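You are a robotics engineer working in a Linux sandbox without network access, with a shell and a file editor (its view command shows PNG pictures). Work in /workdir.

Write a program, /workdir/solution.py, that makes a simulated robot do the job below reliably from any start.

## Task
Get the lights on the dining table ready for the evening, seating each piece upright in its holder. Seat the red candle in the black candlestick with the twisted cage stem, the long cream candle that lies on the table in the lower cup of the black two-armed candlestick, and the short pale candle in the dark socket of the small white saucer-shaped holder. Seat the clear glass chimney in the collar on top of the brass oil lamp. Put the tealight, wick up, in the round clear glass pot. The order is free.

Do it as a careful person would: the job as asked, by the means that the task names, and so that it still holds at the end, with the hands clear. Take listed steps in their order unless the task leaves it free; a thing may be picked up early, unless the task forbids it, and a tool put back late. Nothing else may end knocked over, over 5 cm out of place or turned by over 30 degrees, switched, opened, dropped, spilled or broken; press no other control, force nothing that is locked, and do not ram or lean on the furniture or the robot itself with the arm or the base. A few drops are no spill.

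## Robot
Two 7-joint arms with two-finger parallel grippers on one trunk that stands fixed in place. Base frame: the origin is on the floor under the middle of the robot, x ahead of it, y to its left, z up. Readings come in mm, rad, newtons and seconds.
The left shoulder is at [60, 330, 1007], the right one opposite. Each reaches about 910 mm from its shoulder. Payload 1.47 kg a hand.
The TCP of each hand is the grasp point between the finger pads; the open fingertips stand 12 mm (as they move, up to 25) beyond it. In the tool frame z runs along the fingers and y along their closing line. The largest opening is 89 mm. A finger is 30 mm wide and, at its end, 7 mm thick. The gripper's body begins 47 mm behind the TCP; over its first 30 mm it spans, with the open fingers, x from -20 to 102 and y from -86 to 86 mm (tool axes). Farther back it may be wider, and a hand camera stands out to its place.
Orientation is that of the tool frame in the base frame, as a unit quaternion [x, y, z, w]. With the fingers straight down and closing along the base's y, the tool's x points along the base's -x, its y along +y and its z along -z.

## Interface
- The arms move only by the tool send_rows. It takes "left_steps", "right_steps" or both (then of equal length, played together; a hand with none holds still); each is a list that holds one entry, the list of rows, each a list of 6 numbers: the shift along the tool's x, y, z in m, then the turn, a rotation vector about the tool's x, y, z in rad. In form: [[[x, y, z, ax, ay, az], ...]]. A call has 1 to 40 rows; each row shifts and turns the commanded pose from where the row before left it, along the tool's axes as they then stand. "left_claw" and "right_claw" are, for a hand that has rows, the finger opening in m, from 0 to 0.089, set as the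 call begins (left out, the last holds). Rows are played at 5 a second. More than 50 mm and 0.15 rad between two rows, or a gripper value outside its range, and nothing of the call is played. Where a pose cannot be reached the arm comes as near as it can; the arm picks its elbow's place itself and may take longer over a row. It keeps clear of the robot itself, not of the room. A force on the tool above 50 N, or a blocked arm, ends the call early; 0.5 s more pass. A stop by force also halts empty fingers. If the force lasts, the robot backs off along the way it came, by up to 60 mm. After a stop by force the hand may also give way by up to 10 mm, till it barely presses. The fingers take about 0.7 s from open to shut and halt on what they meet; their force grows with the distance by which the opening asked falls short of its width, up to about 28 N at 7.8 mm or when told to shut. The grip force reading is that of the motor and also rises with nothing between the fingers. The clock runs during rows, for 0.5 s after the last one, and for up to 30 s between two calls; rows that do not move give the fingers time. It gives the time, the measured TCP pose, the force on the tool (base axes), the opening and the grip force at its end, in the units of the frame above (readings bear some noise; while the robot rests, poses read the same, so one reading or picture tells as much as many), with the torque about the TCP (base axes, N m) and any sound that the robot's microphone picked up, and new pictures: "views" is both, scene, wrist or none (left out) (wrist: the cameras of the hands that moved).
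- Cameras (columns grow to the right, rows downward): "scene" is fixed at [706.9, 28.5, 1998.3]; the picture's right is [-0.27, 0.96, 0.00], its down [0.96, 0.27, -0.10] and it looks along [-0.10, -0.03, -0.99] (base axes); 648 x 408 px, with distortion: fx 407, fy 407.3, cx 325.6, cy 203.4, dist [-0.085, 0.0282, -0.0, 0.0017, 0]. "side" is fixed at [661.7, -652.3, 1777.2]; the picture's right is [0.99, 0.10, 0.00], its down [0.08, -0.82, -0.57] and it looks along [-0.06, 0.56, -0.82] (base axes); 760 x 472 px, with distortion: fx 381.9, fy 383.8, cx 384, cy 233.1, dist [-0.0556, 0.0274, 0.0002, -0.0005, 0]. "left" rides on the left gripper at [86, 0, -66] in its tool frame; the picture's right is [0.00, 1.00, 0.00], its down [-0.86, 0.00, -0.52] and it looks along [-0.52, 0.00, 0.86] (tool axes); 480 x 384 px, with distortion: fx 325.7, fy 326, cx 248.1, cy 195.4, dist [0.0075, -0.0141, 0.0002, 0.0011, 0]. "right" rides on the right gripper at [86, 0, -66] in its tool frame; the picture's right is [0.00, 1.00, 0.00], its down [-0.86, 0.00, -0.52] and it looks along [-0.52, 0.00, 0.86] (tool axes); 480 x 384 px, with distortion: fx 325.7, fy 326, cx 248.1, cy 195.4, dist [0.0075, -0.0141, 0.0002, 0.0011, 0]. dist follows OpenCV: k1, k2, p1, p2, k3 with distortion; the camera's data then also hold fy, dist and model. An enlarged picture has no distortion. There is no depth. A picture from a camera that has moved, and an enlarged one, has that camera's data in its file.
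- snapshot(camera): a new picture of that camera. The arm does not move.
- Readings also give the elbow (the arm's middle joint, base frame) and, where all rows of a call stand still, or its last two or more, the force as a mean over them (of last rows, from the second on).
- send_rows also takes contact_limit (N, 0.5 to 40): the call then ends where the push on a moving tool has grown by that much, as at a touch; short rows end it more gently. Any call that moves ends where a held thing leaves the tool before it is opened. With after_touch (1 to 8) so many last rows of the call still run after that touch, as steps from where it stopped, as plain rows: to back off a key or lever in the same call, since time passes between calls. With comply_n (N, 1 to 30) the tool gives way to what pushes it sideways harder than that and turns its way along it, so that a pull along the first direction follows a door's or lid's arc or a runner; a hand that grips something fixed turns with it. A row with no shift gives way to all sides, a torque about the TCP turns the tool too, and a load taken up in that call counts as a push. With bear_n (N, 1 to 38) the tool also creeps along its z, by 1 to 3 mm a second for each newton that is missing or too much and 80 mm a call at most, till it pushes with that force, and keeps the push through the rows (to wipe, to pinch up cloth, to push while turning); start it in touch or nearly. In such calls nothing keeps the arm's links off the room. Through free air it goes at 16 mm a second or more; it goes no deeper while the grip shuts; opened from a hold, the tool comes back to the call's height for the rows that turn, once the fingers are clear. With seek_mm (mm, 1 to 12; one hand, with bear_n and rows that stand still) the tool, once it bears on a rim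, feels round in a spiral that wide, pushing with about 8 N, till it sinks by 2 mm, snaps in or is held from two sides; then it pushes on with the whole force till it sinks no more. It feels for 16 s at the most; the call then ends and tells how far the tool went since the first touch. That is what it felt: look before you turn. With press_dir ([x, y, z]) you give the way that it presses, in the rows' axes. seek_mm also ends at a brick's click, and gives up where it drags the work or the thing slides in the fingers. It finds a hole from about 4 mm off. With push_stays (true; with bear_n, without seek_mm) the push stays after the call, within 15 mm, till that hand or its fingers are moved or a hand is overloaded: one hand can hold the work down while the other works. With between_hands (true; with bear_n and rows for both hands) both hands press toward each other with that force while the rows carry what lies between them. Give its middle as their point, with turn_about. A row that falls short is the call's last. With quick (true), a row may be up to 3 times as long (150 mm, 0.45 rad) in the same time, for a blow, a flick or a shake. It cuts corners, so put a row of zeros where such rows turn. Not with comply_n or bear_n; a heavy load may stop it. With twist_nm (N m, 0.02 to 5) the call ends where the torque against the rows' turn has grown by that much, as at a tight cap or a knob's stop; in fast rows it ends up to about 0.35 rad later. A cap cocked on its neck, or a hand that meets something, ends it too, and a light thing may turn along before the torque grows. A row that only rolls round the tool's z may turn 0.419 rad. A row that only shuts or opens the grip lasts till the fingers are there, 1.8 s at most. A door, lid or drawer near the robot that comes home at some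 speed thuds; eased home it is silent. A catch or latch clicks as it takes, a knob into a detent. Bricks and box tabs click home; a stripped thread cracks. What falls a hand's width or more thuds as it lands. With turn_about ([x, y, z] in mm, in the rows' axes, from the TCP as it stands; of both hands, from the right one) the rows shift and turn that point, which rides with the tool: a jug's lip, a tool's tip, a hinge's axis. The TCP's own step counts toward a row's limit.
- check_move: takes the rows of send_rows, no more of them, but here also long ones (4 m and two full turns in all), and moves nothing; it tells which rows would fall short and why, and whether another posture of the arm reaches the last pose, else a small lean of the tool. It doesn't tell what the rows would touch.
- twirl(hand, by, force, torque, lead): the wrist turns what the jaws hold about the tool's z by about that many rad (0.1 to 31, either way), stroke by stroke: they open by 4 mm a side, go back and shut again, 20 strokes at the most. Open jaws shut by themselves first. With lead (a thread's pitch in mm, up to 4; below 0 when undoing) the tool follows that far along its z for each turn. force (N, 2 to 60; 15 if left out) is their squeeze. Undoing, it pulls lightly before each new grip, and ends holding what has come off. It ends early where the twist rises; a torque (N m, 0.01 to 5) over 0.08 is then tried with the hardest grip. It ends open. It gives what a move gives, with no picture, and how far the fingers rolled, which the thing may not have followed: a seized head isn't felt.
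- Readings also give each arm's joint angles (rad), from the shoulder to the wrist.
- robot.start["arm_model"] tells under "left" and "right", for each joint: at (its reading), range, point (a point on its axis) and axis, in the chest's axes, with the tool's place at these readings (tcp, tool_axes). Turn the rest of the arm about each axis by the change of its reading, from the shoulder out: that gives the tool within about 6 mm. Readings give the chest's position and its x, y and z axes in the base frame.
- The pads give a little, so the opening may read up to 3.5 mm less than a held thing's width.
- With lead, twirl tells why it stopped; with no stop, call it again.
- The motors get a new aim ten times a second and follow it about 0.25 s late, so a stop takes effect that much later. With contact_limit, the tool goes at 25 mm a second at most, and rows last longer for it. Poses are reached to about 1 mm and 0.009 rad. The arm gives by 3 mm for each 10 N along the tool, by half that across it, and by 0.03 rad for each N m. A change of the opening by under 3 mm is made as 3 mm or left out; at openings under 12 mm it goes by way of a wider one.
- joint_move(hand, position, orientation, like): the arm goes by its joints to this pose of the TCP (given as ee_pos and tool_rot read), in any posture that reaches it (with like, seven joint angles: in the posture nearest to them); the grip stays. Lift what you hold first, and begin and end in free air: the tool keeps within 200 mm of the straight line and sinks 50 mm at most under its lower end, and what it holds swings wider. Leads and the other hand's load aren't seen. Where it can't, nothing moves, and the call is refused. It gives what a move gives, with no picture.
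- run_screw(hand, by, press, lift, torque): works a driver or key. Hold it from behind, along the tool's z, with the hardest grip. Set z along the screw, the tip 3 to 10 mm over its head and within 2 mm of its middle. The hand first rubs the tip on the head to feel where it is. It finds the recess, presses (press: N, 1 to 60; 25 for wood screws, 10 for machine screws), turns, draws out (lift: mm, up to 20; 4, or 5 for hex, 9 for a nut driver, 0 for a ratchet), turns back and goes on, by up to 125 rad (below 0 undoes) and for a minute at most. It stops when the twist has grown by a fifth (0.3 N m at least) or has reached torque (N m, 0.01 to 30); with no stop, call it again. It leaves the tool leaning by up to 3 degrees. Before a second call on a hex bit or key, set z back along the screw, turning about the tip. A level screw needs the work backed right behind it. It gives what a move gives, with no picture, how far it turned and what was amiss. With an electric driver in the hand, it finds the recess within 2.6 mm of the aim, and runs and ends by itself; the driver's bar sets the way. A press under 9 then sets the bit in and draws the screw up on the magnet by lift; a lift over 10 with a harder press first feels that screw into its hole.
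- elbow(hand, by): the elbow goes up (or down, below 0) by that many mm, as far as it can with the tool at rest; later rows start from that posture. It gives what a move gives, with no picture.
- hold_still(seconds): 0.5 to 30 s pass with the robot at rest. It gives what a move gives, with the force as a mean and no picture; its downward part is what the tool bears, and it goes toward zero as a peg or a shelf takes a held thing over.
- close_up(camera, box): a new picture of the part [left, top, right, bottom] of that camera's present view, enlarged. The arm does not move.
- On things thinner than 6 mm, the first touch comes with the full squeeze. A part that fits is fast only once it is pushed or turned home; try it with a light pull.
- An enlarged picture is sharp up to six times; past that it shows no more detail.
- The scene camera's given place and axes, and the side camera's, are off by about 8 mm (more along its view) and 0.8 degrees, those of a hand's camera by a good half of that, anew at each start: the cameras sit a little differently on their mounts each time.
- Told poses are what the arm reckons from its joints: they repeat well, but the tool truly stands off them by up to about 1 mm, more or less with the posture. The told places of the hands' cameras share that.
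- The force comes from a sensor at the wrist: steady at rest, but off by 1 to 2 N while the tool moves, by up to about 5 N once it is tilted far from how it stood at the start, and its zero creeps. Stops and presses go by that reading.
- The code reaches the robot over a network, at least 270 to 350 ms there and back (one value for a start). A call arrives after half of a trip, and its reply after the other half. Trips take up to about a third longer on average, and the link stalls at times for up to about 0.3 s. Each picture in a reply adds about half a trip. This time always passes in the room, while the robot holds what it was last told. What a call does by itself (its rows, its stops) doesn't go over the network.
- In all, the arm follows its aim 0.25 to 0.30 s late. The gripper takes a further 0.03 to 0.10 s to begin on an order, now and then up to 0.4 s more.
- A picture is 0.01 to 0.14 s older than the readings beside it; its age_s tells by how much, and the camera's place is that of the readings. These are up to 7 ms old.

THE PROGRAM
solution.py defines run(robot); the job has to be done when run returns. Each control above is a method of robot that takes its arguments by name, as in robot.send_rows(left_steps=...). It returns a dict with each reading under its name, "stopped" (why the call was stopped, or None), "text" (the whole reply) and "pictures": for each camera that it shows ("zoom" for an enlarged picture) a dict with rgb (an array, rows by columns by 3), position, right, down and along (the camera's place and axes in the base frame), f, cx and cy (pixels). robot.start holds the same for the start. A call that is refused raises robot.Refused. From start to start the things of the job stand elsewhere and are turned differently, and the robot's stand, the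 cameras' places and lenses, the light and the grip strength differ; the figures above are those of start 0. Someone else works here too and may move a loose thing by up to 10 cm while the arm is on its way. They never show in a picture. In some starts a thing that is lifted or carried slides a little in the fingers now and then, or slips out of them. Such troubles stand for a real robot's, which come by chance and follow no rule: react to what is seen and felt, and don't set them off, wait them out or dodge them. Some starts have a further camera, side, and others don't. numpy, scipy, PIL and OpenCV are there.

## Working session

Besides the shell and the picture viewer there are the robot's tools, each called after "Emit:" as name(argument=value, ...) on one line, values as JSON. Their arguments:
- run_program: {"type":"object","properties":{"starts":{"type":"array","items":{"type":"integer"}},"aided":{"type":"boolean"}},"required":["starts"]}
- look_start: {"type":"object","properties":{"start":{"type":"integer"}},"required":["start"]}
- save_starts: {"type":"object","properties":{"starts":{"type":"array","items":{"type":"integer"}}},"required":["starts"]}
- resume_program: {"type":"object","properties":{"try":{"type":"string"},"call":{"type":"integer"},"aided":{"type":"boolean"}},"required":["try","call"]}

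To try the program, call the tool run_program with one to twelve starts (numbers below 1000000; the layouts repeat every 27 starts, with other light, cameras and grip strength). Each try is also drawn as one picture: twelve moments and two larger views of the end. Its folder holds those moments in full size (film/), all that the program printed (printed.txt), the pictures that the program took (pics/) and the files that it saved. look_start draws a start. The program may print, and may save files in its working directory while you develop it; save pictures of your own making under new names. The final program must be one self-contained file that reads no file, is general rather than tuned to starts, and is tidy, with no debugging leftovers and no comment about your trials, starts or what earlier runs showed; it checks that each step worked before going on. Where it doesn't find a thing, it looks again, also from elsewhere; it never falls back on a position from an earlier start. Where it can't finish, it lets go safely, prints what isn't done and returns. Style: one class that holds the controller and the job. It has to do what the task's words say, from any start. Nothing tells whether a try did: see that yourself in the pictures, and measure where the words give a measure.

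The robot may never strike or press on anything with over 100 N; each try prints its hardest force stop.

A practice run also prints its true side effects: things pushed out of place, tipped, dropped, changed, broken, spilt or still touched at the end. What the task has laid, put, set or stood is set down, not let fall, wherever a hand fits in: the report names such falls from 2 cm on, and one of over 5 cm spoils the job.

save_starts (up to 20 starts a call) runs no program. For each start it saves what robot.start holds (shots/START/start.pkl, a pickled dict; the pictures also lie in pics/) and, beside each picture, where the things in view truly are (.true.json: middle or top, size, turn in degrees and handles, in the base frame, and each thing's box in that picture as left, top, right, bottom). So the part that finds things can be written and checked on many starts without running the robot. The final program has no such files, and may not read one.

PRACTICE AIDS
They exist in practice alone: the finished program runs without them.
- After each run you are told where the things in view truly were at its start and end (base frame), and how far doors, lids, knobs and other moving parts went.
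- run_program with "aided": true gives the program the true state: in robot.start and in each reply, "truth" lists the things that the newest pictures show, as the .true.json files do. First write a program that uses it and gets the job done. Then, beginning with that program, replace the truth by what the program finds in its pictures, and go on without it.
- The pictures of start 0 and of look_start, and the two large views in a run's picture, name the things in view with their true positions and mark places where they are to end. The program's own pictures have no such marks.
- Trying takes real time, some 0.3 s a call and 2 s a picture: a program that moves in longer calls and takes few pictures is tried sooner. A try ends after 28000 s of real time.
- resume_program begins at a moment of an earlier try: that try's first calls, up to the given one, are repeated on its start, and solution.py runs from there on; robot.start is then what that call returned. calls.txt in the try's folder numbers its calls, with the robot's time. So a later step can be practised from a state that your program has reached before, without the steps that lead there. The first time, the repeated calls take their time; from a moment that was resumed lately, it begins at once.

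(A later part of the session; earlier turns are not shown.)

```bash
cd /workdir && cat src/0head.py src/3c_find.py
```

```text
"""Seat three candles, a lamp chimney and a tealight in their holders.

Lengths are in mm and in the base frame unless a name says otherwise. A thing's
pose is the middle of its foot and the direction of its axis, from foot to top.
"""
from contextlib import suppress
from itertools import product, takewhile

import cv2
import numpy as np
from scipy.optimize import least_squares
from scipy.sparse.csgraph import dijkstra
from scipy.spatial.transform import Rotation

UP = np.array([0.0, 0.0, 1.0])
HANDS = ("left", "right")
OTHER = {"left": "right", "right": "left"}
MOST_SETBACKS = 6
PLAY = 17.0  # how much wider than a piece the fingers are opened round it
LIFT = 46.0  # how far a piece is lifted straight up from the table
SAG = 50.0  # how far a piece that is taken standing may slide down in the fingers unseen
PINCH_GAP = 26.0  # the opening of the fingers astride the pot's wall
POT_SHIFT = 30.0  # how far a pot that is out of reach may be brought nearer
POUR_SHIFT = 150.0  # how far the pot is carried aside to let out a tealight that has tipped over in it
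POUR_ROLL = 2.0  # how far it is rolled over there, in rad
POUR_SWING = 0.3  # how far it is swung about the vertical for each rad of that
POSE = ("foot", "axis", "way")
STANDING, LYING, UPTURNED = 1, 0, -1
REST = np.array([0.0, -0.55, 0.0, 1.35, 0.0, 1.75, 0.0])
JOINT_WEIGHT = np.array([1.0, 1.2, 1.0, 1.0, 0.6, 0.6, 0.35])

# The hand camera's nominal place and axes (right, down, along) in the tool frame.
LENS = np.array([86.4, 0.0, -66.3])
LENS_AXES = np.array([[0.0, 1.0, 0.0], [-0.85599, 0.0, -0.517], [-0.517, 0.0, 0.85599]]).T
MOUNT_SPREAD = np.array([4.0, 4.0, 6.0, 0.006, 0.006, 0.006])
POSE_SPREAD = np.array([0.6, 0.6, 0.6, 0.0015, 0.0015, 0.0015])

# Each piece: its holder, length, largest radius and width where it is gripped; the ways in which it can rest,
# the likeliest first; and the height of its middle and the slope of its axis when it lies.
CANDLE = dict(radius=11.0, width=22.0, rests=(LYING, STANDING), lying=(11.0, 0.0))
PIECES = {
    "chimney": dict(holder="lamp", length=170.0, radius=35.0, width=46.0, rests=(STANDING, LYING), lying=(26.0, -0.03)),
    "short candle": dict(CANDLE, holder="saucer", length=130.0),
    "red candle": dict(CANDLE, holder="twisted stick", length=200.0),
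    "cream candle": dict(CANDLE, holder="twin stick", length=200.0),
    "tealight": dict(holder="pot", length=15.0, radius=18.5, width=37.0, rests=(STANDING, UPTURNED, LYING),
                     lying=(18.5, 0.0)),
}

# Each holder: the heights of its seat and of the rim round it, and the upright
# cylinders (radius, bottom, top) that enclose it.
HOLDERS = {
    "lamp": dict(seat=140.0, rim=152.0, bulk=[(57, 0, 113), (62, 113, 143), (36, 143, 167)]),
    "saucer": dict(seat=12.0, rim=36.5, bulk=[(80, 0, 44)]),
    "twisted stick": dict(seat=235.0, rim=252.5, bulk=[(71, 0, 25), (34, 25, 225), (57, 225, 253)]),
    "twin stick": dict(seat=246.0, rim=262.5, bulk=[(14, 25, 238), (43, 238, 263)]),
    "pot": dict(seat=8.0, rim=90.0, bulk=[(61, 0, 90)]),
}
TWIN_FOOT, TWIN_HIGH = 59.1, 94.9  # from the lower cup, along the stick's own direction

# Kinds of edge, and for each how the logarithm of (red, green, blue) steps from outside to inside,
# scaled so that a clear edge gives 1. Wax is a pale thing that may be seen against any background.
PALE, WAX, BRIGHT, METAL, MIRROR, RED, BLACK, DARK, BRASS, GLASS, THICK_GLASS, THROUGH_GLASS = range(12)
STEPS = np.array([(0, 0, 1.8), (0, 0, 1.8), (0, 2.2, 0), (-2.2, 0, 2.2), (0, 0, -1.8), (3, -3, 0), (-2.5, 1.7, 0),
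                  (-4, 0, 0), (0, 0, 0), (-11, 0, 0), (-5, 0, 0), (11, 0, 0)], np.float32)

# The visible parts of each thing, as turned shapes: kind of edge, profile of (radius, height), offset from the axis.
# A part without a kind only hides what is behind it.
SHAPES = {
    "saucer": [(PALE, [(55.2, 11)], 0), (DARK, [(15.6, 12), (15.6, 36.5)], 0)],
    "twisted stick": [(BLACK, [(56.5, 240.5)], 0), (BLACK, [(70, 1.5)], 0),
                      (None, [(8, 10), (30, 150), (8, 240)], 0)],
    "twin stick": [(BLACK, [(42.5, 250)], 0), (BLACK, [(68, 1.5)], TWIN_FOOT), (BLACK, [(42.5, 438)], TWIN_HIGH),
                   (None, [(6, 50), (6, 250)], 0), (None, [(6, 50), (6, 438)], TWIN_HIGH)],
    "lamp": [(DARK, [(54, 0), (54, 3)], 0), (DARK, [(52, 58), (56, 86), (40, 112)], 0),
             (BRASS, [(34.5, 135), (34.5, 152)], 0), (BRASS, [(31, 152)], 0), (BRASS, [(6.5, 145), (6.5, 162)], 0)],
    "red candle": [(RED, [(10.5, 0), (10.5, 200)], 0)],
    "cream candle": [(PALE, [(10.5, 0), (10.5, 200)], 0)],
    "short candle": [(PALE, [(10.8, 0.5), (10.8, 123), (8, 130)], 0)],
    "tealight": [(None, [(18, 0), (18, 15)], 0)],
    "pot": [(GLASS, [(48, 0), (60, 90)], 0)],
    "chimney": [(THICK_GLASS, [(26.5, 0), (26.5, 15), (35, 43), (18.5, 92), (18, 170)], 0)],
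}
# The score from which a thing counts as found, in the order of looking: what is plain to see comes first.
CLEAR = {"saucer": 0.5, "twisted stick": 0.45, "twin stick": 0.45, "lamp": 0.42, "red candle": 0.6,
         "cream candle": 0.75, "short candle": 0.75, "tealight": 0.6, "pot": 0.42, "chimney": 0.52}
# Further rims: kind, radius, height, the slopes of the faces below and above, and how many of them face the camera.
RIMS = {"pot": [(THROUGH_GLASS, 57.5, 90, 0.135, 0.135, 2), (THROUGH_GLASS, 45, 8, 0.135, 0.135, 0)],
        "chimney": [(THROUGH_GLASS, 17, 170, 0, 0, 2), (THROUGH_GLASS, 25.5, 0, 0, 0, 0)],
        "tealight": [(BRIGHT, 17, 15, -4, -4, 2), (METAL, 18, 0, 4, 4, 2),
                     (PALE, 18, 15, 0, -30, 1), (PALE, 18, 0, -99, 0, 2), (MIRROR, 18, 0, 99, 0, 2)]}

# The slides of a long piece in the fingers that are looked for: down its axis, across it, and swung.
SLIDES = np.array(list(product(np.arange(-36, 57, 2), np.arange(-12, 13, 3), np.arange(-20, 21) * 0.03, [0], [0])))

# Level offsets from a seat, at which a piece is looked for.
AROUND = np.array(list(product(np.arange(-36, 37, 3.0), np.arange(-36, 37, 3.0), [0])))

# Survey views for the left hand, mirrored for the right: camera place, aim on the table, roll in degrees.
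SURVEY = [((560, 180, 1350), (830, 200), 0), ((560, 120, 1160), (650, 140), -45), ((600, 330, 1160), (640, 330), 0),
          ((600, 340, 1160), (640, 350), 50), ((450, 380, 1130), (680, 310), 0)]
# How far those views are shifted for a first, second and third look.
SURVEY_SHIFTS = [(0, 0, 0), (70, -120, 50), (50, 100, 70)]
# Space that is kept out of until the things on the table have been found.
UNSEEN = [[(480, -2000, 0), (2000, 2000, 960)], [(730, -2000, 0), (2000, 2000, 1230)]]


def unit(v):
    v = np.asarray(v, float)
    return v / np.maximum(np.linalg.norm(v, axis=-1, keepdims=True), 1e-9)


def turned(rotvec):
    return Rotation.from_rotvec(rotvec).as_matrix()


def heading(angle):
    return np.array([np.cos(angle), np.sin(angle), 0.0])


def tool_frame(z, x):
    z = unit(z)
    x = unit(x - z * np.dot(x, z))
    return np.column_stack([x, np.cross(z, x), z])


def rest_of(thing):
    rise = thing["axis"][2]
    return STANDING if rise > 0.7 else UPTURNED if rise < -0.7 else LYING


def hangs(name, thing):
    """Whether a piece is long and stands, so that it is gripped from the side and then hangs from the fingers."""
    return name != "tealight" and rest_of(thing) == STANDING


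def fingertip(gap):
    """How far the fingertips stand beyond the TCP at this opening."""
    return np.interp(gap, [0, 22, 37, 54, 70, 89], [25.0, 25.0, 24.2, 22.0, 18.3, 12.0])


class TableLights:
    """The controller of the two arms and the job of seating the pieces."""

    def __init__(self, robot):
        self.robot = robot
        self.state = dict(robot.start)
        self.random = np.random.default_rng(0)
        self.arms = {hand: self.read_arm(hand) for hand in HANDS}
        self.table = 760.0
        self.table_edge = 480.0
        self.things = {}
        self.held = {hand: None for hand in HANDS}
        self.bias = {hand: (np.zeros(3), np.eye(3)) for hand in HANDS}
        self.mounts = {camera: np.zeros(6) for camera in (*HANDS, "scene")}
        self.edges = {name: self.edge_points(name) for name in SHAPES}
        self.handled = set()
        self.seated = set()
        self.doubted = set(CLEAR)
        self.setbacks = dict.fromkeys(PIECES, 0)
        self.lenses = {camera: self.make_view(camera, robot.start["pictures"][camera]) for camera in self.mounts}

    # ---------------------------------------------------------------- outlines

    @staticmethod
    def edge_points(name):
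        """A table of the points that may lie on a thing's outline.

        Columns: radius, height, angle, the slopes of the faces below and above, how many of those two must
        face the camera, the offset of the part, and its kind. A row with -1 faces lies on a side, and its
        angle tells which.
        """
        rows, flat = [], 30.0

        def add_ring(kind, radius, height, below, above, faces, offset=0):
            count = int(np.clip(radius, 14, 48))
            rows.extend((radius, height, 2 * np.pi * (k + 0.5) / count, below, above, faces, offset, kind)
                        for k in range(count))

        for kind, profile, offset in (part for part in SHAPES[name] if part[0] is not None):
            slopes = [(r1 - r0) / (z1 - z0) for (r0, z0), (r1, z1) in zip(profile, profile[1:])]
            for (radius, height), below, above in zip(profile, [flat] + slopes, slopes + [-flat]):
                if below > above:
                    add_ring(kind, radius, height, below, above, 1, offset)
            for a, b, slope in zip(profile, profile[1:], slopes):
                count = int((b[1] - a[1]) / 6)
                rows.extend((*(np.array(a) + (k + 0.5) / count * np.subtract(b, a)), side, slope, slope, -1,
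                             offset, kind) for k in range(count) for side in (1, -1))
        for rim in RIMS.get(name, []):
            add_ring(*rim)
        return np.array(rows)

    @staticmethod
    def outline(view, edges, feet, axes, ways):
        """For rows of poses: each edge point, its outward direction across the view, and whether it is an edge."""
        radius, height, angle, below, above, faces, offset = edges[:, :7].T
        axis = axes[:, None]
        base = feet[:, None] + offset[:, None] * ways[:, None]
        to_camera = view["at"] - base
        level = (to_camera * axis).sum(2)
        to_camera = to_camera - level[..., None] * axis
        distance = np.linalg.norm(to_camera, axis=2) + 1e-6
        toward = to_camera / distance[..., None]
        beside = np.cross(axis, toward)
        level = level - height
        graze = (radius + below * level) / distance
        side = faces < 0
        angle = np.where(side, angle * np.arccos(graze.clip(-1, 1)), angle)
        cos, sin = np.cos(angle)[..., None], np.sin(angle)[..., None]
        radial = cos * toward + sin * beside
        points = base + height[:, None] * axis + radius[:, None] * radial
        facing = sum(distance * cos[..., 0] - radius - slope * level > 0 for slope in (below, above))
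        rise = sum(slope / np.hypot(1, slope) for slope in (below, above)) * (faces == 1)
        spread = sum(1 / np.hypot(1, slope) for slope in (below, above))
        tangent = np.where(side[:, None], axis + below[:, None] * radial, cos * beside - sin * toward)
        across = unit(np.cross(tangent, points - view["at"]))
        across *= np.sign((across * (spread[:, None] * radial - rise[:, None] * axis)).sum(2, keepdims=True))
        valid = np.where(side, np.abs(graze) < 0.98, facing == faces)
        if np.any(edges[:, 7] == THICK_GLASS):
            girth, waist = edges[radius.argmax(), :2]
            part = (height - waist) / np.where(np.abs(level) < 1, 1, -level)
            crossing = (1 - part[..., None]) * radius[:, None] * radial + (part * distance)[..., None] * toward
            valid &= (edges[:, 7] == THROUGH_GLASS) | (radius == girth) | (np.linalg.norm(crossing, axis=2) > girth)
        return points, across, valid

    def carried(self, hand, pose=None):
        """A hand's load as a thing in the base frame."""
        (tcp, axes), load = pose or self.pose(hand), self.held[hand]
        return dict(foot=tcp + axes @ load["foot"], axis=axes @ load["axis"], way=UP)

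    def usable(self, view, name, at=None, behind=None):
        """The part of a view that is not taken up by the robot or by another thing, nearer than a point if given."""
        taken = view["hidden"].copy()
        depth = np.inf if at is None else np.linalg.norm(at - view["at"]) + 30
        for other, thing in {**self.things, **view["loads"]}.items():
            if other in (name, behind, "pot", "chimney"):
                continue
            frame = tool_frame(thing["axis"], thing["axis"][[1, 2, 0]] + [0.3, 0, 0])
            for _, profile, offset in SHAPES[other]:
                rings = np.vstack([self.ring(16) * (radius + 1.5) + height * UP for radius, height in profile])
                points = thing["foot"] + offset * thing["way"] + rings @ frame.T
                if np.linalg.norm(points - view["at"], axis=1).min() < depth:
                    self.paint(view, taken, points)
        return 1 - taken.astype(np.float32)

    @staticmethod
    def evidence(inside, step, kinds):
        """How well the colours inside edges, and their steps from outside, agree with these kinds of edge."""
        agreement = (step * STEPS[kinds.astype(int)]).sum(-1)
        if np.any(kinds >= GLASS):
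            tinted = np.maximum(np.abs(step[..., 0] - step[..., 1]) / 0.16, np.abs(step[..., 0]) / 0.8)
            return agreement * (3 - 2 * tinted).clip(0, 1)
        if np.any(kinds == WAX):
            pale = np.minimum((inside[..., 1] - inside[..., 0] + 0.24) / 0.1, (inside[..., 1] - 4) / 0.3)
            return agreement + pale.clip(0, 1) * np.maximum(4 * np.linalg.norm(step, axis=-1) - agreement, 0)
        if np.any(kinds == METAL):
            return agreement * np.where(kinds == METAL, (3 - 4 * step[..., 1]).clip(0, 1), 1)
        if np.any(kinds == BRASS):
            return np.where(kinds == BRASS, 2.5 * np.linalg.norm(step, axis=-1), agreement)
        return agreement

    def score(self, views, masks, edges, feet, axes, ways, width):
        """For rows of poses, how clearly the views show this outline (1 at best), and how many outlines they see."""
        total, count, full = np.zeros((3, len(feet)))
        for view, mask in zip(views, masks):
            ends = self.project(view, feet + axes * np.percentile(edges[:, 1], [0, 50, 100])[:, None, None])
            near = np.flatnonzero((np.abs(ends / mask.shape[::-1] - 0.5) < 0.7).all(2).any(0))
            for part in np.array_split(near, len(near) // 2000 + 1) if len(near) else []:
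                points, across, valid = self.outline(view, edges, feet[part], axes[part], ways[part])
                inner, outer = (self.project(view, points + sign * width * across) for sign in (-1, 1))
< truncated lines 271-278 >
...w, pixels, normals, kinds, reach):
        """The clearest edge along each normal within reach, and its strength."""
        offsets = np.arange(-reach - 1.5, reach + 1.6, 0.5)
        profile = self.sample(view["rgb"], pixels[:, None] + offsets[:, None] * normals[:, None]) + 6
        level = np.sqrt(profile.min(1, keepdims=True) * profile.max(1, keepdims=True))
        strength = self.evidence(np.log(profile[:, :-4]), (profile[:, :-4] - profile[:, 4:]) / level, kinds[:, None])
        offsets = offsets[2:-2]
        peaks = (strength[:, 1:-1] >= strength[:, :-2]) & (strength[:, 1:-1] >= strength[:, 2:])
        best = (peaks * (np.tanh(strength / 2) * np.exp(-0.5 * (offsets / reach) ** 2))[:, 1:-1]).argmax(1) + 1
        before, peak, after = (strength[np.arange(len(best)), best + k] for k in (-1, 0, 1))
        shift = offsets[best] + 0.25 * ((after - before) / np.maximum(2 * peak - before - after, 1e-6)).clip(-1, 1)
        return pixels + shift[:, None] * normals, np.where((peak >= before) & (peak >= after), peak, 0)

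    def fit(self, views, parts, spread, hand=None, reaches=(5, 2.5, 1.2, 1.2)):
        """Adjust poses to the edges in the views, in the frame of this hand's camera if a hand is named.

        Each part is (edge table, masks, build), where build turns a vector of adjustments, each expected
        within its spread, into (foot, axis, way, swell). Each view may also be a little out of place.
        Gives the adjustments, for each part the share of its outline that was found, and the views put right.
        """
        count = len(spread)
        slack = [0.25 if view["camera"] == hand else 2.5 if hand else 0.8 for view in views]
        spread = np.r_[spread, np.repeat(slack, 3)]

        def trace(k, edges, build, x):
            foot, axis, way, swell = build(x[:count] * spread[:count])
            foot = foot + slack[k] * x[count + 3 * k:count + 3 * k + 3]
            swollen = edges + np.eye(edges.shape[1])[0] * swell
            points, across, valid = self.outline(views[k], swollen, foot[None], axis[None], way[None])
            pixels = self.project(views[k], points[0])
            return pixels, self.project(views[k], points[0] + across[0]) - pixels, valid[0]

        x, shares = np.zeros(len(spread)), np.zeros(len(parts))
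        for reach in reaches:
            errors, slopes, owners, expected = [], [], [], np.ones(len(parts))
            for (p, (edges, masks, build)), k in product(enumerate(parts), range(len(views))):
                pixels, normals, valid = trace(k, edges, build, x)
                valid &= self.sample(masks[k], pixels + normals) + self.sample(masks[k], pixels - normals) > 1.99
                if valid.sum() < 6:
                    continue
                expected[p] += valid.sum()
                scale, normals = np.median(np.linalg.norm(normals[valid], axis=1)), unit(normals)
                found, strength = self.nearest_edges(views[k], pixels, normals, edges[:, 7], max(2, reach * scale))
                valid &= strength > 0.2
                weights = normals * np.sqrt(strength.clip(0, 1))[:, None] / np.hypot(0.4, 0.3 * scale)
                rows = np.zeros((len(pixels), len(x)))
                for i in (*range(count), *range(count + 3 * k, count + 3 * k + 3)):
                    moved = trace(k, edges, build, x + 1e-3 * np.eye(len(x))[i])[0]
                    rows[:, i] = ((moved - pixels) * weights).sum(1) / 1e-3
                errors.append(((pixels - found) * weights).sum(1)[valid])
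                slopes.append(rows[valid])
                owners += [p] * valid.sum()
            if len(owners) < 10:
                return np.zeros(count), np.zeros(len(parts)), views
            errors, slopes, change = np.concatenate(errors), np.vstack(slopes), np.zeros(len(x))
            for loose in np.geomspace(1.5 * reach, 1, 8):
                weight = 0.3 / (1 + ((errors + slopes @ change) / loose) ** 2)
                change = -np.linalg.solve(slopes.T * weight @ slopes + np.eye(len(x)), slopes.T * weight @ errors + x)
            x = x + change
            shares = np.bincount(owners, np.abs(errors + slopes @ change) < 2, len(parts)) / expected
        x = x * spread
        return x[:count], shares, [dict(view, at=view["at"] - shift)
                                   for view, shift in zip(views, x[count:].reshape(-1, 3))]

    # ---------------------------------------------------------------- finding things

    @staticmethod
    def resting(name, places, angles, rest):
        """Feet, axes and directions of a thing that rests with its middle over these table points."""
        ways = np.column_stack([np.cos(angles), np.sin(angles), 0 * angles])
        half = PIECES.get(name, {}).get("length", 0) / 2
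        height, slope = PIECES[name]["lying"] if rest == LYING else (half, rest)
        axes = unit(ways * (rest == LYING) + slope * UP)
        return places + height * UP - half * axes, axes, ways

    @staticmethod
    def middle(name, thing):
        return thing["foot"] + PIECES.get(name, {}).get("length", 0) / 2 * thing["axis"]

    def search(self, name, views, low, high, rest):
        """The best-looking place of a thing within a rectangle of the table or in the pot: (score, thing)."""
        edges, masks, lying = self.resting_edges(name, rest), [self.usable(view, name) for view in views], rest == LYING

        def rate(places, angles, edges, width):
            return self.score(views, masks, edges, *self.resting(name, places, angles, rest), width)[0]

        places = self.table_points(np.maximum(low, (self.table_edge, -2000)), high, 6).reshape(-1, 3)
        for other in self.things:
            for x, y, radius, bottom, _ in self.cylinders(other) if other != name else []:
                if bottom < self.table + 5:
                    apart = radius if name == "tealight" else min(radius, 50) + 4
                    places = places[np.hypot(places[:, 0] - x, places[:, 1] - y) > apart]
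        if name == "tealight" and "pot" in self.things:
            places = np.vstack([places, self.seat_of(name) + AROUND[np.linalg.norm(AROUND, axis=1) < 38]])
        if not len(places):
            return 0.0, None
        angles = np.zeros(len(places))
        if lying or name == "twin stick":
            core, period = edges[edges[:, 6] == 0], np.pi if "candle" in name else 2 * np.pi
            if lying:
                core = core[np.abs(core[:, 1] - PIECES[name]["length"] / 2) < 40][::3]
            tried = np.arange(0, period, np.pi / 14) if lying else [0]
            first = np.max([rate(places, angles + angle, core, 4) for angle in tried], 0)
            places = places[np.argsort(-first)[:150 if lying else 40]]
            turns = np.arange(0, period, np.pi / 36)
            places, angles = np.repeat(places, len(turns), 0), np.tile(turns, len(places))
        scores = rate(places, angles, edges[::3] if len(edges) > 60 else edges, 4)
        picks = []
        for _ in range(6):
            picks.append(scores.argmax())
            scores[np.linalg.norm(places - places[picks[-1]], axis=1) < 15] = -1
        steps = np.arange(-4.5, 5, 1.5)
        nudges = np.array(list(product(steps, steps, (-0.03, 0, 0.03) if lying else (0,))))
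        places = (places[picks][:, None] + nudges * [1, 1, 0]).reshape(-1, 3)
        angles = (angles[picks][:, None] + nudges[:, 2]).ravel()
        scores = rate(places, angles, edges, 2)
        best = scores.argmax()
        return scores[best], dict(zip(POSE, (part[best] for part in self.resting(name, places, angles, rest))))

    def nudged(self, name, thing, shift, turn):
        """A thing shifted, and turned about its middle."""
        axis, way = thing["axis"] @ turned(turn).T, thing["way"] @ turned(turn).T
        return dict(foot=self.middle(name, thing) + shift - self.middle(name, dict(foot=0, axis=axis)),
                    axis=axis, way=way)

    def refine(self, name, thing, views, hand=None, loose=False):
        """A thing's pose adjusted to the views, flat on the table unless loose: (score, outlines seen, thing)."""
        def build(x):
            return *self.nudged(name, thing, x[:3], x[3:6]).values(), x[6]

        masks = [self.usable(view, name, thing["foot"]) for view in views]
        spread = [6, 6, 4, 0.08, 0.08, 0.08, 0.2] if loose else [6, 6, 1, 1e-5, 1e-5, 0.06, 0.2]
        x, _, views = self.fit(views, [(self.visible_edges(name, thing), masks, build)], spread, hand)
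        rating = self.rate(name, self.nudged(name, thing, x[:3], x[3:6]), views)
        if not loose:
            x[2:5] = 0
        return *rating, self.nudged(name, thing, x[:3], x[3:6])

    def in_holder(self, name, thing):
        """Whether a piece's foot is within the rim of its holder."""
        holder = PIECES.get(name, {}).get("holder")
        if holder not in self.things:
            return False
        offset = thing["foot"] - self.things[holder]["foot"]
        return (np.hypot(*offset[:2]) < (45 if holder == "pot" else 10)
                and HOLDERS[holder]["seat"] - 8 < offset[2] < HOLDERS[holder]["rim"])

    def resting_edges(self, name, rest):
        """A thing's edge table. The tealight's upright faces mirror the table, so its edges depend on how it rests."""
        edges = self.edges[name]
        return edges[np.isin(edges[:, 7], (PALE, MIRROR)) == (rest == LYING)] if name == "tealight" else edges

    def raised_edges(self, name):
        """The edge table of a long piece that is not seen against the table."""
        edges = self.edges[name].copy()
        edges[edges[:, 7] == PALE, 7] = WAX
        return edges

    def visible_edges(self, name, thing):
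        """A thing's edge table without what its holder hides."""
        if name == "tealight" or not self.in_holder(name, thing):
            return self.resting_edges(name, rest_of(thing))
        return self.raised_edges(name)[self.edges[name][:, 1] > 25]

    def rate(self, name, thing, views):
        """How clearly the views show a thing in this pose, and how many of its outlines they see."""
        masks = [self.usable(view, name, thing["foot"]) for view in views]
        return np.ravel(self.score(views, masks, self.visible_edges(name, thing),
                                   *(thing[key][None] for key in POSE), 2))

    def wick_contrast(self, name, end, outward, views):
        """How clearly the views show a thin line that stands out from this end of a candle."""
        contrasts = [0.0]
        for view in views:
            across = unit(np.cross(outward, view["at"] - end))
            points = end + np.arange(2, 6.1, 0.5)[:, None, None] * outward + np.arange(-5, 5.1, 0.5)[:, None] * across
            pixels = self.project(view, points)
            if self.sample(self.usable(view, name, end), pixels).min() > 0.99:
                shade = self.sample(view["log"], pixels)
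                left, right = shade[:, 6:-6] - shade[:, :-12], shade[:, 6:-6] - shade[:, 12:]
                ridge = np.maximum(np.minimum(left, right), np.minimum(-left, -right))
                contrasts.append(np.median(ridge, 0).max())
        return np.mean(sorted(contrasts)[-2:])

    def wick_forward(self, name, thing, views):
        """The candle with its axis toward its wick, or None where the views do not tell."""
        top = thing["foot"] + PIECES[name]["length"] * thing["axis"]
        ahead = self.wick_contrast(name, top, thing["axis"], views)
        behind = self.wick_contrast(name, thing["foot"], -thing["axis"], views)
        if abs(ahead - behind) < 0.06 + 0.5 * min(ahead, behind):
            return None
        return thing if ahead > behind else dict(foot=top, axis=-thing["axis"], way=-thing["way"])

    def find(self, name, views, around=None, hand=None):
        """Look for a thing on the table, everywhere or around a point: (score, thing), or (0, None)."""
        low, high = (self.table_edge, -600), (self.table_edge + 500, 560)
        if around is not None:
            low, high = around[:2] - 125, around[:2] + 125
        best = 0.0, None
        for rest in PIECES.get(name, {}).get("rests", (STANDING,)):
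            toppled = name == "chimney" and name in self.handled and rest == LYING
            clear = CLEAR[name] - 0.12 * toppled
            score, thing = self.search(name, views, low, high, rest)
            if score > clear:
                score, _, thing = self.refine(name, thing, views, hand)
                if score > max(clear, best[0]):
                    best = score, thing
                if score > clear + 0.15:
                    break
        return best

    def put(self, name, thing):
        """Note a thing's pose; a piece that is seated in it goes along."""
        for piece in self.seated:
            if PIECES[piece]["holder"] == name and name in self.things:
                self.things[piece]["foot"] = self.things[piece]["foot"] + thing["foot"] - self.things[name]["foot"]
        self.things[name] = thing
        self.doubted.discard(name)

    def relocate(self, name, views, hand=None):
        """Bring a thing's pose up to date; gives whether it has been moved."""
        old = self.things[name]
        score, seen, thing = self.refine(name, old, views, hand, loose=self.off_table(name, old))
        if score < 0.9 or "candle" in name:
            other_score, other = self.find(name, views, self.middle(name, old), hand)
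            apart = other and np.linalg.norm(self.middle(name, other) - self.middle(name, old)) > 16
            if other_score > score + (0.08 if apart else 0.25):
                score, thing = other_score, self.orient(name, other, views)
        if thing is None or score < 0.22 * min(seen, 1):
            if all(view["camera"] != "scene" for view in views):
                return self.relocate(name, views + self.overview(), hand)
            self.doubted.add(name)
            raise RuntimeError(f"the {name} is no longer where it was")
        self.put(name, thing)
        return (np.linalg.norm(thing["foot"] - old["foot"]) > 8
                or np.linalg.norm(thing["axis"] - old["axis"]) > 0.12)

    def off_table(self, name, thing):
        """Whether a piece rests on something else than the bare table."""
        if name not in PIECES:
            return False
        height = PIECES[name]["lying"][0] if rest_of(thing) == LYING else PIECES[name]["length"] / 2
        return abs(self.middle(name, thing)[2] - self.table - height) > 3

    def orient(self, name, thing, views):
        """A lying candle with its axis toward its wick, with a closer look if need be; None if that fails."""
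        if not thing or "candle" not in name or rest_of(thing) != LYING:
            return thing
        ends = [thing["foot"] + along * thing["axis"] + corner
                for along in (0, PIECES[name]["length"]) for corner in 25 * self.ring(4)]
        return (self.wick_forward(name, thing, views)
                or self.wick_forward(name, thing, [self.photograph("scene", ends)]))
```

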